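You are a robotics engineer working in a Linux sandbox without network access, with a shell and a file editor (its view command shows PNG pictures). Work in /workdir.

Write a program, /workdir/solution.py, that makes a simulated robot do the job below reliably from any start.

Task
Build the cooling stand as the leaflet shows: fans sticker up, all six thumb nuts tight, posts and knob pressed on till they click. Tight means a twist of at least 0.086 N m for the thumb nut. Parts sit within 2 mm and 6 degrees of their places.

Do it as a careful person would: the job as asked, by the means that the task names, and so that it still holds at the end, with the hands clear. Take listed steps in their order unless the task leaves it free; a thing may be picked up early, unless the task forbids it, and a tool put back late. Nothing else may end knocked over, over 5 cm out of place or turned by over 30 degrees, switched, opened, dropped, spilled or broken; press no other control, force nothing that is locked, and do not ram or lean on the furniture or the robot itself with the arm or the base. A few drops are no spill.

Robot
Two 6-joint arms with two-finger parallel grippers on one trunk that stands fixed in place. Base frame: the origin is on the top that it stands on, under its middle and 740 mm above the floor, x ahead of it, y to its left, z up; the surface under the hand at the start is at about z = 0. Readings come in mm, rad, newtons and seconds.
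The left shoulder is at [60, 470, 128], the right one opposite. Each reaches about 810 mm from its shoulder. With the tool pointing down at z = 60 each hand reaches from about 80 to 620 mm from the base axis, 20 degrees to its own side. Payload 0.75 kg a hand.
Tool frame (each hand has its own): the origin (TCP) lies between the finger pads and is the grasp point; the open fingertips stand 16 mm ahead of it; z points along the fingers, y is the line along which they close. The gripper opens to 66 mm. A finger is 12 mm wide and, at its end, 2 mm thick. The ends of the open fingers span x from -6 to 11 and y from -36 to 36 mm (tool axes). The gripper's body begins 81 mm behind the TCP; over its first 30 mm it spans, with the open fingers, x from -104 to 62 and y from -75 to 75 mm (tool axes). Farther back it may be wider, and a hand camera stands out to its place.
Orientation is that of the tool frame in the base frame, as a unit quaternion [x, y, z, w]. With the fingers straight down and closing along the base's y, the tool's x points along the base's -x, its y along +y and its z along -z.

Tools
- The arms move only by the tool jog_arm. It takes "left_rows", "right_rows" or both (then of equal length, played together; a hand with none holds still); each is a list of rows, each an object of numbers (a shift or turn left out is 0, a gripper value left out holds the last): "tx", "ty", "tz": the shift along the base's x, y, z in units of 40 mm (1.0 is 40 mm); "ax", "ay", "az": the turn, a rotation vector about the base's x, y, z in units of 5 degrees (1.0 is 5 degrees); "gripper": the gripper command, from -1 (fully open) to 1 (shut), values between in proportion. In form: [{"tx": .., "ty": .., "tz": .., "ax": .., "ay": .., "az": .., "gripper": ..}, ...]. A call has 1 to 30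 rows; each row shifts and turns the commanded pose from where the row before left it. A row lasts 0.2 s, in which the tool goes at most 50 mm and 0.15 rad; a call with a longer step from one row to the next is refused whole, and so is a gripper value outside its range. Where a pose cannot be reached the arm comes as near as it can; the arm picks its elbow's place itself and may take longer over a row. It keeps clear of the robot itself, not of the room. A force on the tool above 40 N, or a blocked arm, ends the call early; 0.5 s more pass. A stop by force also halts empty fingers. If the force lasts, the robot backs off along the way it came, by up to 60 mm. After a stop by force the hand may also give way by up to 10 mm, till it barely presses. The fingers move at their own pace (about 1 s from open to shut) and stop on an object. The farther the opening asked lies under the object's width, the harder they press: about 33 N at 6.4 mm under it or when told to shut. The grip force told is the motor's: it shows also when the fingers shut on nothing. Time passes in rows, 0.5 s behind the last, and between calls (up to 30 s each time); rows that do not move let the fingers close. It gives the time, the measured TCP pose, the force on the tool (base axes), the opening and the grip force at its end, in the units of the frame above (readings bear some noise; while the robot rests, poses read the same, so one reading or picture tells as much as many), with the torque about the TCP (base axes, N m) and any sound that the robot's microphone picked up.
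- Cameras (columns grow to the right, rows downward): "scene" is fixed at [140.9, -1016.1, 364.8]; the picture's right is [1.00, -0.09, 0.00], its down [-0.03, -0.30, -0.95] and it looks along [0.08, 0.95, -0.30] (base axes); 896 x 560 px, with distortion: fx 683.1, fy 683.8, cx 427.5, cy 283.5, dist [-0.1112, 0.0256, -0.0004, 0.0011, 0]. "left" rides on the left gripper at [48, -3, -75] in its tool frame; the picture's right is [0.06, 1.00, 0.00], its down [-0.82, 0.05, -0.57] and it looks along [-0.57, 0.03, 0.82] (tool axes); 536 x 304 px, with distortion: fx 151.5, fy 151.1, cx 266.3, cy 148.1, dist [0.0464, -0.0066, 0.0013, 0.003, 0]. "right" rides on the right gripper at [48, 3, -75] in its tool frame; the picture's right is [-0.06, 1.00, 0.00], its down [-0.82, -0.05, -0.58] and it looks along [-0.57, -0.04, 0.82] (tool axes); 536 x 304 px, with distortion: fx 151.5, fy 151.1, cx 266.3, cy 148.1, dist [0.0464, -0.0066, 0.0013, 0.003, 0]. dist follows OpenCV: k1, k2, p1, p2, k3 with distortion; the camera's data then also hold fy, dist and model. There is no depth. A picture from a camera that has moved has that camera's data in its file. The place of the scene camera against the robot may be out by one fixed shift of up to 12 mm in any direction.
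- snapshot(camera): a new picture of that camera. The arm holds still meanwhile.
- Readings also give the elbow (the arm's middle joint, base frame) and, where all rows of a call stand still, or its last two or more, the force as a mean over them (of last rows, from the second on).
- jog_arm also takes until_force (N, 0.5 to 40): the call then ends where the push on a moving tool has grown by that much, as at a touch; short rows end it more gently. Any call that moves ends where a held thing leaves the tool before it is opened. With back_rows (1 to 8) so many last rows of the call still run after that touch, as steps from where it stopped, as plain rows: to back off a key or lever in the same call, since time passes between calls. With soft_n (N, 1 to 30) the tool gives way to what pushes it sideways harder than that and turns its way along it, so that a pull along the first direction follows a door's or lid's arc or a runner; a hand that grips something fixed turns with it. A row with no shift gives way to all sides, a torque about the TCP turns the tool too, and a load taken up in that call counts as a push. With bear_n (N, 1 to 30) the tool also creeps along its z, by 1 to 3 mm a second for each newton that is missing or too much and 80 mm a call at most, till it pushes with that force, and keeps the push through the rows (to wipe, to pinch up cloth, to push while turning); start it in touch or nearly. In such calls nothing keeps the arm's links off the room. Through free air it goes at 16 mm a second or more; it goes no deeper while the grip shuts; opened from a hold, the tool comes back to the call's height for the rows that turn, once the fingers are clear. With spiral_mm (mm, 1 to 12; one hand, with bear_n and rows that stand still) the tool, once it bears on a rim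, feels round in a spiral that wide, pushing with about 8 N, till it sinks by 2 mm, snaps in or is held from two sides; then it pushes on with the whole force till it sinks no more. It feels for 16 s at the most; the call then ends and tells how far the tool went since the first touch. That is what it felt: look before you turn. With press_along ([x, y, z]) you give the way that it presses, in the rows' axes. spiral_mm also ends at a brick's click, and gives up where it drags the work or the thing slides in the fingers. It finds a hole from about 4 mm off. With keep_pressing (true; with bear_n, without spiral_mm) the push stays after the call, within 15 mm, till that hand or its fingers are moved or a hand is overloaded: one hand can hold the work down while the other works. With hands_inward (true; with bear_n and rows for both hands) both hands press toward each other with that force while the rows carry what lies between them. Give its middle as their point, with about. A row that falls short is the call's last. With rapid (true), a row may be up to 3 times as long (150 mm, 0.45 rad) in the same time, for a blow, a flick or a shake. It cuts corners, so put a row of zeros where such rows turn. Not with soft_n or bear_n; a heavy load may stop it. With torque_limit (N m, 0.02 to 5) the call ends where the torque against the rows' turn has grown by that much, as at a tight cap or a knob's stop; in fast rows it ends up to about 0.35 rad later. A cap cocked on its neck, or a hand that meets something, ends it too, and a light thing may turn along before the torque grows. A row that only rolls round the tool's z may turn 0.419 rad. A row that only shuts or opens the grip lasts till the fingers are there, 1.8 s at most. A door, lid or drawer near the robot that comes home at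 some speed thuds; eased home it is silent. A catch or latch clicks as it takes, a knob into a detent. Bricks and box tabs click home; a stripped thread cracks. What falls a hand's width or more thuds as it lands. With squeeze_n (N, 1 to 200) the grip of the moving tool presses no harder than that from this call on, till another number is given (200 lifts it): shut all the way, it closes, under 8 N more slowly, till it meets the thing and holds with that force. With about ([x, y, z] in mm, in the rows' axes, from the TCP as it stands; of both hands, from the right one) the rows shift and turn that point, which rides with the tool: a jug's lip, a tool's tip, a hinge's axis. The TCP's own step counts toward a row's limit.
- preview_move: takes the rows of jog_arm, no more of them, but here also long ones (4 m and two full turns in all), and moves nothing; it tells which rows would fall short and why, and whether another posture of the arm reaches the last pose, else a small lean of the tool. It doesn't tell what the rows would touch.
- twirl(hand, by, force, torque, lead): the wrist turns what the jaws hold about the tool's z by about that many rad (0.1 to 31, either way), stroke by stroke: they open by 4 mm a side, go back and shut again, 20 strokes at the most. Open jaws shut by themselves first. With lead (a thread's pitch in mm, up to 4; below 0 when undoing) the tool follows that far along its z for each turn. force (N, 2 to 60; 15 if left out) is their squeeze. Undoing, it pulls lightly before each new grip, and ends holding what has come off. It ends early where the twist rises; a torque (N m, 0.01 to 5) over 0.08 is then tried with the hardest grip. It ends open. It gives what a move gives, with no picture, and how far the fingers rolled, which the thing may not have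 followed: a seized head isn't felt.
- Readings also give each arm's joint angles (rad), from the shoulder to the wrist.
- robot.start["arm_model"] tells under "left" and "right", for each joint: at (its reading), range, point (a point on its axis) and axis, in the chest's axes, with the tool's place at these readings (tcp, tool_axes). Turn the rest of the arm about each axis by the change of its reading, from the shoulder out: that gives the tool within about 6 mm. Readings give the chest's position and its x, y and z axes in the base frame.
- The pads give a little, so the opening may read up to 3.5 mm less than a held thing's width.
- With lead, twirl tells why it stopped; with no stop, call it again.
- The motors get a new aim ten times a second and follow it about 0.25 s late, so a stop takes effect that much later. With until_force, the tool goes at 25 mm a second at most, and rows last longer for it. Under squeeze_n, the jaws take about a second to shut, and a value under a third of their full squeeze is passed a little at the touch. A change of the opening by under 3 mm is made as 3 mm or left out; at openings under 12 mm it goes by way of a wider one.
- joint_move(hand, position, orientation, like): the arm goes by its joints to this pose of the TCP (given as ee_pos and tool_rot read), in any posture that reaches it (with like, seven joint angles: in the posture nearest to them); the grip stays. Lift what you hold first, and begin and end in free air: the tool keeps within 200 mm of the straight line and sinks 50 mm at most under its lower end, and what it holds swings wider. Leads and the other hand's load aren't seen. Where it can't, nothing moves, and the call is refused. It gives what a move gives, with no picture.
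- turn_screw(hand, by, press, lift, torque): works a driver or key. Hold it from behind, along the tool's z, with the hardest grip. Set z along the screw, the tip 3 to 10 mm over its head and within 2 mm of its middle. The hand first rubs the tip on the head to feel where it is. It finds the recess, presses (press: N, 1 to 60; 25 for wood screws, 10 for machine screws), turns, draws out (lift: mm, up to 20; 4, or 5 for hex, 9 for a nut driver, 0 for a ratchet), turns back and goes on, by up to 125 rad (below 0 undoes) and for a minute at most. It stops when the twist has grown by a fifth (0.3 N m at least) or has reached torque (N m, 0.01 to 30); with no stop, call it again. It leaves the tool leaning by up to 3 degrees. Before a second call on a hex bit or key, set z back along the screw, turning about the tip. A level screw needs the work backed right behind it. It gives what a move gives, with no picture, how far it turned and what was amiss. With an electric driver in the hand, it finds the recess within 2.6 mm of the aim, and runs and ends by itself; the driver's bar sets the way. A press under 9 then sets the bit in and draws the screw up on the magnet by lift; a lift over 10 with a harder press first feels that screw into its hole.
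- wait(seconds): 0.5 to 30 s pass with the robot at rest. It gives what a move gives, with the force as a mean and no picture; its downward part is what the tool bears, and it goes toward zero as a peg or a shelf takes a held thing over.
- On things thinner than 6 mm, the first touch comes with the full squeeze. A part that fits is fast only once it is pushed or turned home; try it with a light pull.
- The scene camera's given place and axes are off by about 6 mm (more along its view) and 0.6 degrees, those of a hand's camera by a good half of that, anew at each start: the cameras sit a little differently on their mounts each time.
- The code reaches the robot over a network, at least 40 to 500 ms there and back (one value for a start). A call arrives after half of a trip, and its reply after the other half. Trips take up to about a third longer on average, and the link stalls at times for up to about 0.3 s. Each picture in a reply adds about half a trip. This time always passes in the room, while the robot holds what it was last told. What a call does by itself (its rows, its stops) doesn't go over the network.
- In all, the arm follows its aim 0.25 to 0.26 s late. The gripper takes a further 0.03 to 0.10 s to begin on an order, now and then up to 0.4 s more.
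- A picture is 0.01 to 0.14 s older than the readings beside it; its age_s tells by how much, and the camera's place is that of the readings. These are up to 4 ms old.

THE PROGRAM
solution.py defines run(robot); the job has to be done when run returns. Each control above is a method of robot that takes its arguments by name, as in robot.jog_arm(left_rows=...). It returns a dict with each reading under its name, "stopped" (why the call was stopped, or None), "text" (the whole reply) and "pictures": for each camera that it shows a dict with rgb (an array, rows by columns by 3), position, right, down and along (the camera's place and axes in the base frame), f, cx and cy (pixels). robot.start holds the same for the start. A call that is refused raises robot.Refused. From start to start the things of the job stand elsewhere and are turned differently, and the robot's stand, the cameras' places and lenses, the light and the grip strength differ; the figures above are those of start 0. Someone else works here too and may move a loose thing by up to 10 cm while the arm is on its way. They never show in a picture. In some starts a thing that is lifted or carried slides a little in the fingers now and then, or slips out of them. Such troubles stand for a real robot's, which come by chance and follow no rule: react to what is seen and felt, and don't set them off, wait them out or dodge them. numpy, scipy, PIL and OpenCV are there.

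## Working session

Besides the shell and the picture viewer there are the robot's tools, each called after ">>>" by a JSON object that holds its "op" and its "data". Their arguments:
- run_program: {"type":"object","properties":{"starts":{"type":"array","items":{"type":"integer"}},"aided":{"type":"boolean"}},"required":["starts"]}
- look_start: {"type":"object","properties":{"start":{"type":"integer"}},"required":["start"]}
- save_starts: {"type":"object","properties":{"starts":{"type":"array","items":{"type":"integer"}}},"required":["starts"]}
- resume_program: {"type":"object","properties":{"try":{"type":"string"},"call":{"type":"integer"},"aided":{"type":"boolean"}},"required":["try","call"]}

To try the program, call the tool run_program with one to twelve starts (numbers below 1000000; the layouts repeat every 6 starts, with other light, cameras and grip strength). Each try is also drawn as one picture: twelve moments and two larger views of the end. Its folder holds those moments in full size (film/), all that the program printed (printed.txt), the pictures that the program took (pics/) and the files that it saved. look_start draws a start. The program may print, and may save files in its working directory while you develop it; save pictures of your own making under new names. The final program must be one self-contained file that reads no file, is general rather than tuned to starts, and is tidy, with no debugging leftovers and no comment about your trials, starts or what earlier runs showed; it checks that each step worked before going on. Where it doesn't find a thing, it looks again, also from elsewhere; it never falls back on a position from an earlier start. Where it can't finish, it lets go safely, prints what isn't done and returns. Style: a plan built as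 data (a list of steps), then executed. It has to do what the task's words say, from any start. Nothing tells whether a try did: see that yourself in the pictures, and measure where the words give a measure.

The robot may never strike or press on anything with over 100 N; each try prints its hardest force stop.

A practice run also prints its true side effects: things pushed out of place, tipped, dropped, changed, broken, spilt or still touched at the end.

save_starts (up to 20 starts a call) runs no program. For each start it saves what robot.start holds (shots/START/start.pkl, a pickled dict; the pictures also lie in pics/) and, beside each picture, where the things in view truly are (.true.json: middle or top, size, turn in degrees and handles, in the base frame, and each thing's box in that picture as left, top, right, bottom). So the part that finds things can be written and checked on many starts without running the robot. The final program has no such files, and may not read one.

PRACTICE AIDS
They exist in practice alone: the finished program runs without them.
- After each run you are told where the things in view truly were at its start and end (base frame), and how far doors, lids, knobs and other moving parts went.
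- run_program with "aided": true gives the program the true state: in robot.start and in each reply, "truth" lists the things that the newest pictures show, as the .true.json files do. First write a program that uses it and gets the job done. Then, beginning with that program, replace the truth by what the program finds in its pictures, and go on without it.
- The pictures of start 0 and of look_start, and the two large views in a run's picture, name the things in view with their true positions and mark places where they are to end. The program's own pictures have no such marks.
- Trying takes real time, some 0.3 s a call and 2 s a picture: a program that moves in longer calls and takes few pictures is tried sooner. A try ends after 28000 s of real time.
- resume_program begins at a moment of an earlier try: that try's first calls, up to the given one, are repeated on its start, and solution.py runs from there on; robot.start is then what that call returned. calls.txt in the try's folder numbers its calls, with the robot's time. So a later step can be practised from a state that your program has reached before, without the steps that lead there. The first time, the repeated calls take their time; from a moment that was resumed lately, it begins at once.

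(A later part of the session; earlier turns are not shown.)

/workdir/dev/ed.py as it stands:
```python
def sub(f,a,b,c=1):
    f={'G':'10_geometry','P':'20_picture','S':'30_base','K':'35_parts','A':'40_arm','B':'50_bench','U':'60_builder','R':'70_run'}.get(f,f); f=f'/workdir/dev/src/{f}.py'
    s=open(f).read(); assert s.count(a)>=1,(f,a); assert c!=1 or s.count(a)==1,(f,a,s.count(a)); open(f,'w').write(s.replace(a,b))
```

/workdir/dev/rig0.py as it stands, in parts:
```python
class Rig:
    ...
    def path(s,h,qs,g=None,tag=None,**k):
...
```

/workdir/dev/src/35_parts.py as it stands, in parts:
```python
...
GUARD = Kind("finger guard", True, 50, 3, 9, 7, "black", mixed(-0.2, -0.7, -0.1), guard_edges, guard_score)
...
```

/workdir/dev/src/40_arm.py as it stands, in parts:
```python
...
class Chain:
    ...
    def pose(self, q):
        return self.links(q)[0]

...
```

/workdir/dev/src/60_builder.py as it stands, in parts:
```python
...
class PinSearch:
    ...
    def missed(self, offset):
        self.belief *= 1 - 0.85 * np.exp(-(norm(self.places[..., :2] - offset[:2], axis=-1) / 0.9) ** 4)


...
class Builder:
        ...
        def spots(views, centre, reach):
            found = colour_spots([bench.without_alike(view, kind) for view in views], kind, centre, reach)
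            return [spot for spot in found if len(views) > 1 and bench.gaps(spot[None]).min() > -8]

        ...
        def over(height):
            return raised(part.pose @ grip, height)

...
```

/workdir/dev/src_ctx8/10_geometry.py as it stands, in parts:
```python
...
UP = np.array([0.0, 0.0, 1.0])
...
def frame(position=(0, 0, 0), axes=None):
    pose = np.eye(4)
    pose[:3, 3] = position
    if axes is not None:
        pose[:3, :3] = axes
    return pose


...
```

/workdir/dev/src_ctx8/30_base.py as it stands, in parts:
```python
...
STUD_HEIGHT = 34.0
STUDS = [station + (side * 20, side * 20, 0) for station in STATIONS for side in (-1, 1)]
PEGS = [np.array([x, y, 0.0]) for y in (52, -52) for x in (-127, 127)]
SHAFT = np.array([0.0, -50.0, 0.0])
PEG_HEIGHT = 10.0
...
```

View /workdir/v/a.png

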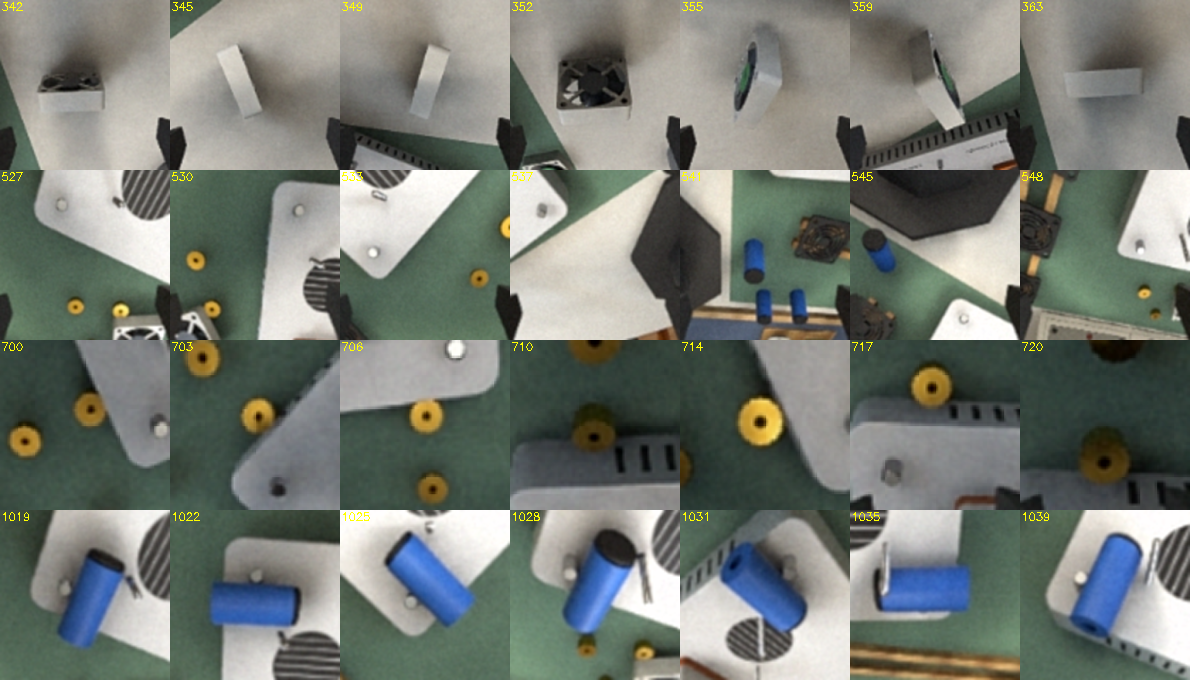

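```bash
cd /workdir/dev; cat > /tmp/p.py <<'E'
import sys; sys.path.insert(0,'/workdir/dev')
from ed import sub
sub('U','''SLANT_VIEWS = [(0, 25), (115, 25), (-115, 25), (0, -45)]''','''SLANT_VIEWS = [(-125, 25), (-60, 25), (0, 25), (60, 25), (125, 25), (0, -45)]''')
sub('U','spots(wide, place, 150)[:2]','spots(wide, place, 150)[:3]')
sub('K','''for z in range(6, 90, 4)])''','''for z in range(6, 79, 4)])''')
sub('K','''len(spots) < 6:''','''len(spots) < 9:''')
sub('K','''    return spots


def facing''','''    return [spot for spot in spots if spot[2] < grid[..., 2].max()]


def facing''')
sub('B','''        bodies += [(self.base @ frame(stud + STUD_HEIGHT * UP), 2, False) for stud in STUDS]
''','''        bodies += [(self.base @ frame(stud + STUD_HEIGHT * UP), 2, False) for stud in STUDS]
        bodies += [(self.base @ frame(peg + PEG_HEIGHT * UP), 4, False) for peg in PEGS + [SHAFT]]
''')
sub('U','''        self.bench.loose.remove(part)
        self.lost.append(part)
        self.missed.append(over(0))
''','''        part.astray |= kind is GUARD and part.pose[2, 3] < kind.rests_at - 2
        if part.astray and kind is GUARD:  # off its rails, the fingers find little room beside it
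            grip = grip @ frame(-2.5 * UP)
        self.bench.loose.remove(part)
        self.lost.append(part)
        self.missed.append(over(0))
''')
sub('U',''' and self.right.held.kind is not GUARD:''',''':''')
E
python3 /tmp/p.py; python3 mkf.py; sed -n '/def pick/,/arm.rise(25)/p' src/60_builder.py
```

```text
1853 lines; long:
unused ['run']
undefined []
    def pick(self, arm, part):
        kind = part.kind

        def over(height):
            return raised(part.pose @ grip, height)

        grip = self.choose_grip(arm, part)
        self.hover(arm, part, over(kind.grip_depth + max(TRAVEL_Z - part.pose[2, 3], 45)))
        grip = self.choose_grip(arm, part)
        self.hover(arm, part, over(kind.grip_depth + 25))
        part.astray |= kind is GUARD and part.pose[2, 3] < kind.rests_at - 2
        if part.astray and kind is GUARD:  # off its rails, the fingers find little room beside it
            grip = grip @ frame(-2.5 * UP)
        self.bench.loose.remove(part)
        self.lost.append(part)
        self.missed.append(over(0))
        arm.move(over(kind.grip_depth + 8))
        arm.settle(over(kind.grip_depth + 4), tolerance=0.8, tries=3, free=not part.astray)
        arm.move(over(0), step=8, free=False)
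        short = np.clip(arm.tool[2, 3] - over(1)[2, 3], 0, kind.grip_depth)  # the fingers may meet what it lies on
        arm.settle(over(short * part.astray), tolerance=0.8, free=not part.astray)
        if not kind.fills(arm.grip(0)):
            raise Failed(f"the fingers did not close on the {kind.name}")
        seen = inverse(arm.tool) @ part.pose
        arm.held = Sighting(kind, pointing_down((seen[0, 3], self.middle if arm is self.right else 0, seen[2, 3]),
                                                0, np.arctan2(seen[0, 2], -seen[2, 2])))
        note('   took', arm.robot.n, show(inverse(seen) @ arm.held.pose))
        self.lost.remove(part)
        self.missed = []
        if kind is GUARD and not part.astray:
            self.bench.rails.append(raised(part.pose, -kind.height))
        arm.rise(25)
```

```bash
cd /workdir; ls; wc -l solution.py; ls dev dev/src
```

```text
dev
pics
runs
shots
solution.py
start0
v
1852 solution.py
dev:
a1.py
a10.pkl
a10.py
a11.py
a12.py
a13.py
a14.py
a15.py
a16.py
a17.py
a18.py
a19.py
a2.pkl
a2.py
a20.py
a21.py
a22.py
a23.py
a24.py
a25.py
a26.py
a27.py
a28.py
a29.py
a3.py
a30.py
a31.py
a32.py
a33.py
a34.py
a35.py
a36.py
a37.py
a38.py
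a39.py
a4.py
a40.py
a41.py
a42.py
a43.py
a44.py
a45.py
a46.py
a47.py
a48.py
a49.py
a5.py
a50.py
a51.py
a52.py
a53.py
a54.py
a55.py
a56.py
a57.py
a58.py
a59.py
a6.py
a60.py
a61.py
a62.py
a63.py
a64.py
a65.py
a66.py
a67.py
a68.py
a69.py
a7.py
a70.py
a71.py
a72.py
a73.py
a74.py
a75.py
a76.py
a77.py
a78.py
a79.py
a8.py
a80.py
a81.py
a82.py
a83.py
a84.py
a85.py
a86.py
a87.py
a9.py
c_drop.py
c_round.py
c_short.py
c_whole.py
cal0.pkl
cal1.pkl
cal4.pkl
ctx.sh
e1.py
e10.py
e11.py
e12.py
e13.py
e14.py
e15.py
e16.py
e17.py
e18.py
e2.py
e3.py
e4.py
e5.py
e6.py
e7.py
e8.py
e9.py
ed.py
kin0.py
lib0.py
lk
log.py
mk.sh
mkf.py
p1.py
p2.py
p3.py
p4.py
rig0.py
short.txt
src
src_ctx3
src_ctx4
src_ctx5
src_ctx6
src_ctx7
src_ctx8
tip.py
tip2.py
tr.sh
trd.py
trf.sh
util.py
vc.py
vw.py

dev/src:
10_geometry.py
20_picture.py
30_base.py
35_parts.py
40_arm.py
50_bench.py
60_builder.py
70_run.py
```

```bash
cd /workdir; sed -n 1,620p solution.py
```

```text
"""Builds the cooling stand: filters, fans, guards, thumb nuts, posts and the knob.

Each arm first calibrates itself on the stand's base, seen by its hand camera.  Every part is
then found and measured on the table, measured again in the fingers, brought over its stud or
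peg as seen in one picture with the base, and checked once it is on.
Lengths are in mm and angles in rad.  The world frame is level, with the table at z = 0.
"""
import copy
import itertools
from dataclasses import dataclass

import cv2
import numpy as np
from scipy.spatial.transform import Rotation

# ---------------------------------------------------------------------------- geometry

UP = np.array([0.0, 0.0, 1.0])
DEG = np.pi / 180
norm = np.linalg.norm


def rotation(vector):
    return cv2.Rodrigues(np.asarray(vector, float))[0]


def rotation_vector(matrix):
    return Rotation.from_matrix(matrix).as_rotvec()


def frame(position=(0, 0, 0), axes=None):
    pose = np.eye(4)
    pose[:3, 3] = position
    if axes is not None:
        pose[:3, :3] = axes
    return pose


def level(x, y, z, yaw=0.0):
    return frame((x, y, z), rotation(UP * yaw))


def yaw_of(pose):
    return np.arctan2(pose[1, 0], pose[0, 0])


def inverse(pose):
    return frame(-pose[:3, :3].T @ pose[:3, 3], pose[:3, :3].T)


def apply(pose, points):
    return np.asarray(points, float) @ pose[:3, :3].T + pose[:3, 3]


def twist(vector):
    return frame(vector[:3], rotation(vector[3:]))


def untwist(pose):
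    return np.r_[pose[:3, 3], rotation_vector(pose[:3, :3])]


def raised(pose, height):
    return frame(UP * height) @ pose


def pointing_down(position, yaw=0.0, pitch=0.0, roll=0.0):
    """A tool pose whose camera faces along yaw; pitch swings the fingers that way."""
    axes = rotation(UP * yaw) @ rotation((0, -pitch, 0)) @ rotation((roll, 0, 0))
    return frame(position, axes @ np.diag([-1.0, 1.0, -1.0]))


def wrapped(angle, period=2 * np.pi):
    return (angle + period / 2) % period - period / 2


def heading(angle):
    return np.stack([np.cos(angle), np.sin(angle), np.zeros_like(angle)], -1)


class Failed(Exception):
    """An action did not work; the step may be tried again."""


# ---------------------------------------------------------------------------- pictures

# Corners of the finger and of its carriage on the +y side of the shut gripper (tool frame).
FINGER = [(8, 0, 16), (-3, 0, 16), (8, 3, 16), (-20, 0, -62), (17, 0, -58), (13, 19, -22),
          (17, 42, -50), (-8, 42, -50)]
CARRIAGE = [(13, 19, -22), (15, 55, -30), (19, 80, -44), (10, 120, -62), (-8, 0, -62)]


class Picture:
    """A hand camera's picture, with the camera's pose in the world and what hides its view."""

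    def __init__(self, data, pose, white=(1, 1, 1)):
        self.rgb = np.asarray(data["rgb"], np.float32) / np.float32(white)
        self.gray = self.rgb.mean(2)
        self.focal = np.array([data["f"], data.get("fy", data["f"])])
        self.centre = np.array([data["cx"], data["cy"]])
        self.distortion = np.array(data.get("dist", np.zeros(5)), float)
        self.pose = pose
        self.clear = np.ones(self.gray.shape, np.uint8)

    def project(self, points):
        local = apply(inverse(self.pose), points)
        aside = norm(local[..., :2], axis=-1)
        depth = np.maximum(local[..., 2], aside / 2.35 + 1e-6)  # the lens model holds only this far out
        x, y = local[..., 0] / depth, local[..., 1] / depth
        k1, k2, p1, p2, k3 = self.distortion
        r2 = x * x + y * y
        gain = 1 + r2 * (k1 + r2 * (k2 + r2 * k3))
        bent = np.stack([x * gain + 2 * p1 * x * y + p2 * (r2 + 2 * x * x),
                         y * gain + 2 * p2 * x * y + p1 * (r2 + 2 * y * y)], -1)
        beyond = depth / np.maximum(local[..., 2], depth / 20)
        return bent * beyond[..., None] * self.focal + self.centre

    def hide(self, corners, margin=3):
        """Marks the view of the convex body with these corners as blocked."""
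        if apply(inverse(self.pose), corners)[:, 2].min() < 0:
            return
        hull = cv2.convexHull(np.round(self.project(corners)).astype(np.int32))
        cv2.fillConvexPoly(self.clear, hull, 0)
        cv2.polylines(self.clear, [hull], True, 0, 2 * margin + 1)

    def without(self, bodies, margin=2):
        """A copy of the picture in which these bodies are hidden."""
        picture = copy.copy(self)
        picture.clear = self.clear.copy()
        for corners in bodies:
            picture.hide(corners, margin)
        return picture

    def relative_to(self, pose):
        """A copy of the picture for which the frame at pose is the world."""
        picture = copy.copy(self)
        picture.pose = inverse(pose) @ self.pose
        return picture

    def hide_fingers(self, tool, opening, margin):
        for side, body in itertools.product((-1, 1), (FINGER, CARRIAGE)):
            self.hide(apply(tool, (np.array(body) + (0, opening / 2, 0)) * (1, side, 1)), margin)
        self.clear[-45:] = 0

    def shows(self, pixels):
        pixels = pixels.astype(np.float32).reshape(-1, 1, 2) if pixels.ndim < 3 else pixels
        inside = np.zeros_like(self.clear)
        inside[3:-3, 3:-3] = self.clear[3:-3, 3:-3]
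        return np.squeeze(sample(inside, pixels, cv2.INTER_NEAREST)) > 0

    def top_view(self, image, grid):
        """The image at a grid of world points, and where the picture shows them."""
        pixels = self.project(grid)
        return sample(image, pixels, cv2.INTER_LINEAR), self.shows(pixels)


def sample(image, pixels, how=cv2.INTER_CUBIC):
    return cv2.remap(image, pixels.astype(np.float32), None, how)


def plane_grid(xs, ys, z):
    x, y = np.meshgrid(xs, ys)
    return np.stack([x, y, np.full(x.shape, float(z))], -1)


# An edge model has one row a point: place (3), tangent (3), the way to the darker side (3), weight.

def edges(points, darker, tangents=None, weight=1.0):
    darker = np.broadcast_to(darker, np.shape(points))
    tangents = np.cross(UP, darker) if tangents is None else np.broadcast_to(tangents, darker.shape)
    return np.c_[points, tangents, darker, np.broadcast_to(weight, len(darker))]


def circle_edges(centre, radius, count, darker_outside, weight=1.0):
    out = heading((np.arange(count) + 0.5) * 2 * np.pi / count)
    return edges(centre + radius * out, out if darker_outside else -out, weight=weight)


def prism_edges(points, out, top, bottom, camera):
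    """The outline that a bright upright prism shows to a camera on any side of it."""
    facing = ((camera - points) * out).sum(1) > 0
    rows = [edges(points + z * UP, out + way * UP, np.cross(UP, out))[facing != (way * (camera[2] - z) > 0)]
            for z, way in ((top, 1), (bottom, -1))]
    for k in np.flatnonzero(facing != np.roll(facing, 1)):
        rows.append(edges(points[k] + np.arange(top - 2, bottom + 1, -4.0)[:, None] * UP, out[k], UP))
    return np.vstack(rows)


def cylinder_edges(radius, top, bottom, camera, count=64):
    out = heading((np.arange(count) + 0.5) * 2 * np.pi / count)
    return prism_edges(radius * out, out, top, bottom, camera)


def face_edges(rows, depth, camera):
    """These edges on a thing's top (depth 0) or underside, if the camera has a fair view of that."""
    facing = (-1 if depth else 1) * (camera[2] + depth) > 0.3 * norm(camera)
    return rows[:len(rows) * facing] - depth * np.eye(10)[2]


def rounded_outline(half_x, half_y, radius, step):
    """Points and outward normals of a rectangle with round corners."""
    points, normals = [], []
    for quarter, (ahead, aside) in enumerate([(half_x, half_y), (half_y, half_x)] * 2):
        count = int(2 * (aside - radius) / step)
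        along = ((np.arange(count) + 0.5) / count * 2 - 1) * (aside - radius)
        arc = heading(np.array([1, 3, 5]) * np.pi / 12)
        turn = rotation(UP * quarter * np.pi / 2).T
        points += [np.c_[np.full(count, ahead), along, np.zeros(count)] @ turn,
                   ((ahead - radius, aside - radius, 0) + radius * arc) @ turn]
        normals += [np.tile(turn[0], (count, 1)), arc @ turn]
    return np.vstack(points), np.vstack(normals)


def find_edges(image, pixels, normals, reach):
    """Along each normal, the offset and the strength of the best step from bright to dark."""
    steps = np.arange(-reach - 1, reach + 1.01, 0.25)
    line = pixels[:, None] + steps[None, :, None] * normals[:, None]
    across = (normals[:, ::-1] * (-1, 1))[:, None]
    profile = sum(sample(image, line + k * across) for k in (-0.7, 0, 0.7)) / 3
    smooth = (profile[:, :-2] + profile[:, 1:-1] + profile[:, 2:]) / 3
    drop, steps = smooth[:, :-4] - smooth[:, 4:], steps[4:-4]
    before, middle, after = drop[:, :-2], drop[:, 1:-1], drop[:, 2:]
    score = np.where((middle >= before) & (middle > after), middle, 0)
    score *= np.exp(-0.5 * (steps / reach) ** 2)
    best = np.arange(len(pixels)), score.argmax(1)
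    bend = np.minimum(before[best] - 2 * middle[best] + after[best], -1e-6)
    offset = steps[best[1]] + 0.125 * np.clip((before[best] - after[best]) / bend, -1, 1)
    return offset, np.where(score[best] > 0, middle[best], 0)


@dataclass
class Fit:
    pose: np.ndarray
    information: np.ndarray
    seen: float  # how many of the model's points are in view
    matched: float  # how many of them lie on edges

    @property
    def support(self):
        return self.matched / max(self.seen, 1)


class EdgeMatch:
    """The edges that an image has near those of a model at a pose."""

    def __init__(self, picture, image, model, pose, reach):
        rows = model(apply(inverse(pose), picture.pose[:3, 3]))
        if not len(rows):
            rows = circle_edges(np.zeros(3), 1, 2, True, weight=0)
        self.picture, self.points = picture, rows[:, :3]
        pixels = picture.project(apply(pose, self.points))
        along, darker = (picture.project(apply(pose, self.points + 0.1 * rows[:, k:k + 3])) - pixels
                         for k in (3, 6))
        self.normals = along[:, ::-1] * (1, -1) / (norm(along, axis=1)[:, None] + 1e-9)
        self.normals *= np.sign((self.normals * darker).sum(1))[:, None]
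        offset, self.strength = find_edges(image, pixels, self.normals, reach)
        self.seen = picture.shows(pixels) * rows[:, 9]
        self.targets = pixels + offset[:, None] * self.normals

    def misses(self, pose):
        return ((self.targets - self.picture.project(apply(pose, self.points))) * self.normals).sum(1)


def fit_edges(views, model, pose, spread, reaches, contrast=6.0):
    """Moves a model from pose till its edges lie on those of the views, each a picture and an image of it.

    model gives the edges for a camera place in its own frame; spread is how far the pose may be
    out, along and about its own axes; reaches are the search widths in pixels, coarse to fine.
    """
    def misses(trial):
        return np.concatenate([match.misses(trial) for match in matches])

    start, prior = pose, np.diag(np.asarray(spread, float) ** -2)
    for reach in reaches:
        matches = [EdgeMatch(picture, image, model, pose, reach) for picture, image in views]
        found = np.concatenate([match.seen * (match.strength > contrast) for match in matches])
        width = max(0.35, reach / 3)
        for _ in range(4):
            miss = misses(pose)
            slopes = np.stack([(miss - misses(pose @ twist(e))) / 1e-4 for e in np.eye(6) * 1e-4], 1)
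            weights = found / (1 + (miss / width) ** 2) ** 2 / width ** 2
            information = slopes.T @ (slopes * weights[:, None])
            pull = slopes.T @ (weights * miss) - prior @ untwist(inverse(start) @ pose)
            pose = pose @ twist(np.linalg.solve(information + prior, pull))
    return Fit(pose, information, sum(match.seen.sum() for match in matches),
               (found * (np.abs(misses(pose)) < 0.7)).sum())


def correlation(view, shown, template, weights):
    """The weighted correlation of a template with the shown part of a view, at every place."""
    shown = shown.astype(np.float32)

    def total(image, kernel):
        return cv2.filter2D(image, -1, kernel.astype(np.float32), borderType=cv2.BORDER_CONSTANT)

    view = (view - view.mean()) * shown
    cover = total(shown, weights) + 1e-3
    mean_view, mean_template = total(view, weights) / cover, total(shown, weights * template) / cover
    joint = total(view, weights * template) / cover - mean_view * mean_template
    view_spread = total(view * view, weights) / cover - mean_view ** 2
    template_spread = total(shown, weights * template ** 2) / cover - mean_template ** 2
    score = joint / np.sqrt(np.maximum(view_spread, 25) * np.maximum(template_spread, 0.02))
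    return score * np.sqrt(np.clip(cover / weights.sum(), 0, 1))


# ---------------------------------------------------------------------------- the stand's base

# The base's frame lies in the middle of its top plate, x along it, y towards the fan stations.
PLATE_Z = 28.0
PLATE_HALF = (145.0, 70.0)
STATIONS = [np.array([x, 15.0, 0.0]) for x in (-75, 0, 75)]
VENT_RADIUS = 23.0
STUD_HEIGHT = 34.0
STUDS = [station + (side * 20, side * 20, 0) for station in STATIONS for side in (-1, 1)]
PEGS = [np.array([x, y, 0.0]) for y in (52, -52) for x in (-127, 127)]
SHAFT = np.array([0.0, -50.0, 0.0])
PEG_HEIGHT = 10.0
PLATE_OUTLINE = rounded_outline(*PLATE_HALF, 10, 6)
VENT_EDGES = [circle_edges(station, VENT_RADIUS, 36, False) for station in STATIONS]


def base_edges(camera):
    """The vents, and the plate's rounded rim where the camera's sight lines graze it."""
    points, out = PLATE_OUTLINE
    fillet = 1.5
    axis = points - (fillet + 0.25) * out - fillet * UP
    beyond = ((axis - camera) * out).sum(1)
    grazed = (camera[2] * out + beyond[:, None] * UP) / np.hypot(beyond, camera[2])[:, None]
    rim = np.where(beyond[:, None] > 0, grazed, (out + UP) / np.sqrt(2))
    return np.vstack([edges(axis + fillet * rim, out, weight=np.where(beyond > 0, 1, 0.05))]
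                     + VENT_EDGES)


def guess_base(picture, yaws):
    """The likeliest poses of the base, from anywhere in the picture and with one of these yaws."""
    step = 4.0
    centre = picture.pose[:3, 3]
    span = np.arange(-400, 401, step)
    grid = plane_grid(centre[0] + span, centre[1] + span, PLATE_Z)
    view, shown = picture.top_view(cv2.GaussianBlur(picture.gray, (0, 0), 0.8), grid)
    patch = plane_grid(*[np.arange(-180, 181, step)] * 2, 0)
    guesses = []
    for yaw in yaws:
        local = patch @ rotation(UP * yaw)
        outside = (np.abs(local[..., :2]) - PLATE_HALF).max(-1)
        vent = np.min([norm(local - station, axis=-1) for station in STATIONS], 0) < VENT_RADIUS
        score = correlation(view, shown, (outside < 0) & ~vent, (outside < 16) * (1.0 + 2 * vent))
        best = np.unravel_index(score.argmax(), score.shape)
        guesses.append((score[best], level(*grid[best], yaw)))
    return [pose for _, pose in sorted(guesses, key=lambda guess: -guess[0])[:5]]


def search_base(picture):
    """The bare base's pose in the picture of a camera whose own pose is only roughly known."""
    fits = [fit_edges([(picture, picture.gray)], base_edges, pose, [30, 30, 30, 0.15, 0.15, 0.2],
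                      (9, 7, 5, 4, 3, 2, 1.5)) for pose in guess_base(picture, np.arange(0, 360, 6) * DEG)]
    return max(fits, key=lambda fit: fit.matched)


# ---------------------------------------------------------------------------- the parts

# A part's frame lies in the middle of its top face.
WORK_AREA = ((50.0, 500.0), (-555.0, 175.0))  # where parts are laid out
TABLE_AREA = ((-50.0, 650.0), (-555.0, 300.0))  # where they may get to, among other things
CORNER_HOLES = [np.array([x, y, 0.0]) for x in (-20, 20) for y in (-20, 20)]
HUES = {"orange": (12, 40, 0.40), "brass": (37, 66, 0.42), "red": (-18, 13, 0.38),
        "blue": (200, 242, 0.42), "green": (110, 162, 0.22)}  # from, to, least saturation
MAP_STEP = 1.5


def colour_layers(picture):
    """The gray image, and where the picture is black or has each of HUES."""
    hue, saturation, value = cv2.split(cv2.cvtColor(picture.rgb, cv2.COLOR_RGB2HSV))
    layers = {name: (((hue - low) % 360 < high - low) & (saturation > least)).astype(np.float32)
              for name, (low, high, least) in HUES.items()}
    white = np.percentile(picture.gray, 90)
    black = (value < 0.36 * white) & (value * saturation < 0.08 * white)
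    return dict(layers, black=black.astype(np.float32), gray=picture.gray)


class TopView:
    """A picture's layers as seen from straight above, for things of a given height."""

    def __init__(self, picture, centre, reach, area):
        self.picture, self.layers = picture, colour_layers(picture)
        self.centre, self.reach, self.area = centre, reach, area
        self.axes = [np.arange(max(low - 45, middle - reach - 45), min(high, middle + reach) + 45,
                               MAP_STEP) for middle, (low, high) in zip(centre, area)]
        self.pixels = {}

    def ring(self, layer, z, inner, outer, hidden=0.0):
        """The layer's mean over a ring round every place; hidden where little of the ring shows."""
        if z not in self.pixels:
            pixels = self.picture.project(plane_grid(*self.axes, z))
            self.pixels[z] = pixels, self.picture.shows(pixels).astype(np.float32)
        pixels, shown = self.pixels[z]
        span = np.arange(-int(outer / MAP_STEP), int(outer / MAP_STEP) + 1) * MAP_STEP
        distance = np.hypot(*np.meshgrid(span, span))
        kernel = ((distance >= inner) & (distance <= outer)).astype(np.float32)
        total, cover = (cv2.filter2D(image, -1, kernel / kernel.sum())
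                        for image in (sample(self.layers[layer], pixels, cv2.INTER_LINEAR) * shown, shown))
        return np.where(cover > 0.6, total / np.maximum(cover, 0.1), hidden)

    def peaks(self, score, count):
        tops = (score >= cv2.dilate(score, np.ones((13, 13)))) & (score > 0.35)
        rows, columns = np.nonzero(tops)
        places = []
        for k in np.argsort(-score[rows, columns]):
            place = np.array([self.axes[0][columns[k]], self.axes[1][rows[k]]])
            if all(norm(place - other) > 12 for other in places):
                places.append(place)
        return places[:count]


def darker(inner, outer):
    return 1 - (inner + 3) / (outer + 3)


def filter_score(view):
    contrast = darker(view.ring("gray", 8, 0, 18, 255), view.ring("gray", 8, 22, 26))
    rim = view.ring("orange", 8, 22, 26) - view.ring("orange", 8, 0, 18)
    return np.minimum(1.3 * rim, 5 * contrast)


def fan_score(view):
    blades = view.ring("gray", 15, 12, 21, 255)
    around = np.minimum(view.ring("gray", 15, 0, 8), view.ring("gray", 15, 24, 29))
    return np.minimum(1.5 * darker(blades, around), 1.5 * view.ring("green", 15, 0, 8))


def guard_score(view):
    coloured = sum(view.ring(layer, 12, 0, 28) for layer in ("orange", "blue", "green"))
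    contrast = darker(view.ring("gray", 12, 0, 26, 255), view.ring("gray", 12, 33, 42))
    return np.minimum(1.8 * contrast, 1.8 - 3 * coloured)


def nut_score(view):
    return view.ring("brass", 12, 0, 7) - 2 * view.ring("brass", 8, 13, 17)


def knob_score(view):
    return view.ring("red", 15, 0, 10) - 2 * view.ring("red", 10, 19, 23)


def post_score(view):
    side = (view.ring("blue", 3, 0, 6) + view.ring("blue", 20, 0, 6)) / 2
    cap = darker(view.ring("gray", 48, 0, 9, 255), view.ring("gray", 48, 13, 18))
    return 0.5 * side + 0.9 * np.clip(cap, 0, 0.6) - 0.6 * view.ring("blue", 48, 0, 9)


HOLE_EDGES = [circle_edges(hole, 2.15, 10, False) for hole in CORNER_HOLES]
FILTER_EDGES = np.vstack([circle_edges(np.zeros(3), 21.9, 48, False)] + HOLE_EDGES)
FAN_EDGES = np.vstack([circle_edges(np.zeros(3), 23.0, 48, False)] + HOLE_EDGES)
STICKER_EDGES = circle_edges(np.zeros(3), 10.5, 12, True)
THREAD_EDGES = circle_edges(np.zeros(3), 1.85, 8, False, 2)
SOCKET_EDGES = circle_edges(np.zeros(3), 3, 12, False, 2)
NUT_HEAD = 9.0  # the height of its knurled head; below that it has a narrower collar
SQUARE_OUTLINE = rounded_outline(25, 25, 4.5, 2.5)


def filter_edges(camera):
    return np.vstack([face_edges(FILTER_EDGES, depth, camera) for depth in (0, 8)])


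def fan_edges(camera):
    return np.vstack([face_edges(FAN_EDGES, depth, camera) for depth in (0, 15)]
                     + [face_edges(STICKER_EDGES, 0, camera)])


def guard_edges(camera):
    return prism_edges(*SQUARE_OUTLINE, 0, -3, camera)


def nut_edges(camera):
    def clear_of(radius, z, rows):
        """The edges that are not seen against or behind a disc."""
        sight = camera - rows[:, :3]
        return rows[norm(rows[:, :2] + sight[:, :2] * (z - rows[:, 2:3]) / sight[:, 2:], axis=1) > radius]

    if abs(camera[2]) > 0.55 * norm(camera):
        rim = [face_edges(circle_edges(np.zeros(3), 7.25, 32, True), depth, camera) for depth in (0, NUT_HEAD)]
    else:
        rim = [clear_of(4.5, -12, cylinder_edges(7.25, 0, -NUT_HEAD, camera, 32)),
               clear_of(7.25, -NUT_HEAD, cylinder_edges(4.5, -NUT_HEAD, -12, camera, 20))]
    return np.vstack(rim + [face_edges(THREAD_EDGES, depth, camera) for depth in (0, 12)])


def post_edges(camera):
    return cylinder_edges(10, 0, -48, camera)


def knob_edges(camera):
    return np.vstack([cylinder_edges(10.25, 0, -17, camera), face_edges(SOCKET_EDGES, 17, camera)])


def mixed(*weights):
    return lambda picture: picture.rgb @ np.float32(weights)


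def tint(*weights):
    """How strongly a colour shows, in light and in shade alike."""
    return lambda picture: 100 * (picture.rgb @ np.float32(weights)) / (picture.gray + 40)


@dataclass(frozen=True)
class Kind:
    name: str
    square: bool
    width: float
    height: float
    rests_at: float  # the height of its underside as it is laid out
    grip_depth: float  # how far the fingertips reach below its top
    colour: str
    image: callable  # makes of a picture the image in which its edges show best
    edges: callable
    score: callable

    @property
    def opening(self):
        return min(self.width + 16, FULL_OPENING)

    @property
    def travel_height(self):
        return TRAVEL_Z + TIP + max(self.height - self.grip_depth, 0)

    def fills(self, opening):
        return self.width - 4.5 < opening < self.width + 2

    def turned_over(self, pose):
        return pose @ frame(-self.height * UP, np.diag([1, -1, -1]))

    def corners(self, pose):
        angles = np.arange(8) * np.pi / 4 + np.pi / 4
        rim = heading(angles[::2]) * np.sqrt(2) if self.square else heading(angles) * 1.08
        return apply(pose, np.r_[rim * self.width / 2, rim * self.width / 2 - self.height * UP])


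FILTER = Kind("dust filter", True, 50, 8, 0, 6.5, "orange", mixed(0.7, 0.3, 0), filter_edges, filter_score)
FAN = Kind("fan", True, 50, 15, 0, 11, "black", mixed(0.3, 0.5, 0.2), fan_edges, fan_score)
GUARD = Kind("finger guard", True, 50, 3, 9, 7, "black", mixed(-0.2, -0.7, -0.1), guard_edges, guard_score)
NUT = Kind("thumb nut", False, 14.5, 12, 0, 9, "brass", mixed(1, 0, -1), nut_edges, nut_score)
POST = Kind("post", False, 21, 48, 0, 20, "blue", mixed(-0.7, -0.7, 0.7), post_edges, post_score)
KNOB = Kind("knob", False, 20.5, 17, 0, 13, "red", tint(1, -1, 0), knob_edges, knob_score)
KINDS = (FILTER, FAN, GUARD, NUT, POST, KNOB)


@dataclass(eq=False)
class Sighting:
    kind: Kind
    pose: np.ndarray
    support: float = 1.0
    distance: float = 1.0
    astray: bool = False  # it has fallen or been moved, so it may lie aslant or on other things

    @property
    def place(self):
        return self.pose[:2, 3]

    @property
    def middle(self):
        return apply(self.pose, -self.kind.height / 2 * UP)

    @property
    def tipped(self):
        return self.pose[2, 2] < np.cos(30 * DEG)

    @property
    def body(self):
        """An upright block or cylinder round the part: its top's pose, its half width, whether it is square."""
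        if not self.tipped:
            return self.pose, self.kind.width / 2, self.kind.square
        corners = self.kind.corners(self.pose) - self.middle
        return frame(self.middle + corners[:, 2].max() * UP), norm(corners[:, :2], axis=1).max(), False

    def overlaps(self, other):
        return (norm(other.place - self.place) < 0.42 * (other.kind.width + self.kind.width)
                and not (self.astray != other.astray and self.kind is not other.kind))


def fit_part(pictures, kind, pose, spread, reaches):
    """Fits a part near pose; the search widths are in mm."""
    spread = np.array(spread, float)
    if not kind.square:
        spread[5] = 1e-4
    scale = np.mean([picture.focal[0] / norm((pose - picture.pose)[:3, 3]) for picture in pictures])
    return fit_edges([(picture, kind.image(picture)) for picture in pictures], kind.edges, pose, spread,
                     np.maximum(scale * np.array(reaches), 1.5), 4.0)


def fit_lying(picture, kind, pose):
    return fit_part([picture], kind, pose, (3, 3, kind.width / 35, 0.01, 0.01, 0.1), (4, 2, 2, 0))


def fit_outline(picture, kind, pose, spread):
    """Fits a round part by its dark outline against the white plate."""
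    flank = NUT_HEAD if kind is NUT else kind.height
    return fit_edges([(picture, -picture.rgb.min(2))], lambda camera: cylinder_edges(kind.width / 2, 0, -flank, camera),
                     pose, (*spread, 1e-4), (5, 3, 2, 1.5), 8.0)


def match_square(picture, kind, place, z, reach=12):
    """A square part's pose within reach of place, by the best match of its pattern."""
    image = {FILTER: picture.rgb @ np.float32((1, 0, -1)), FAN: picture.gray,
             GUARD: -60 * np.log(picture.gray + 5)}[kind]
    span = np.arange(-36.0 - reach, 36.1 + reach)
    grid = plane_grid(place[0] + span, place[1] + span, z)
    view, shown = picture.top_view(image, grid)
    patch = plane_grid(span[reach:-reach], span[reach:-reach], 0)
    radius, slots = norm(patch, axis=-1), 0
    if kind is GUARD:
        slots = 0.5 * correlation(4 * picture.top_view(-picture.rgb[..., 2], grid)[0], shown,
                                  np.cos((radius - 7.6) * 2 * np.pi / 4.15), (radius > 4) & (radius < 22))
    guesses = []
    for yaw in np.arange(0, 90, 6) * DEG:
        local = np.abs(patch @ rotation(UP * yaw))[..., :2]
        outside = local.max(-1) - 25
        pattern = outside < 0
        weights = (outside < 4) * (radius > 17) * 1.0
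        if kind is not GUARD:
            pattern &= (radius > 23) & (norm(local - 20, axis=-1) > 2.5)
```

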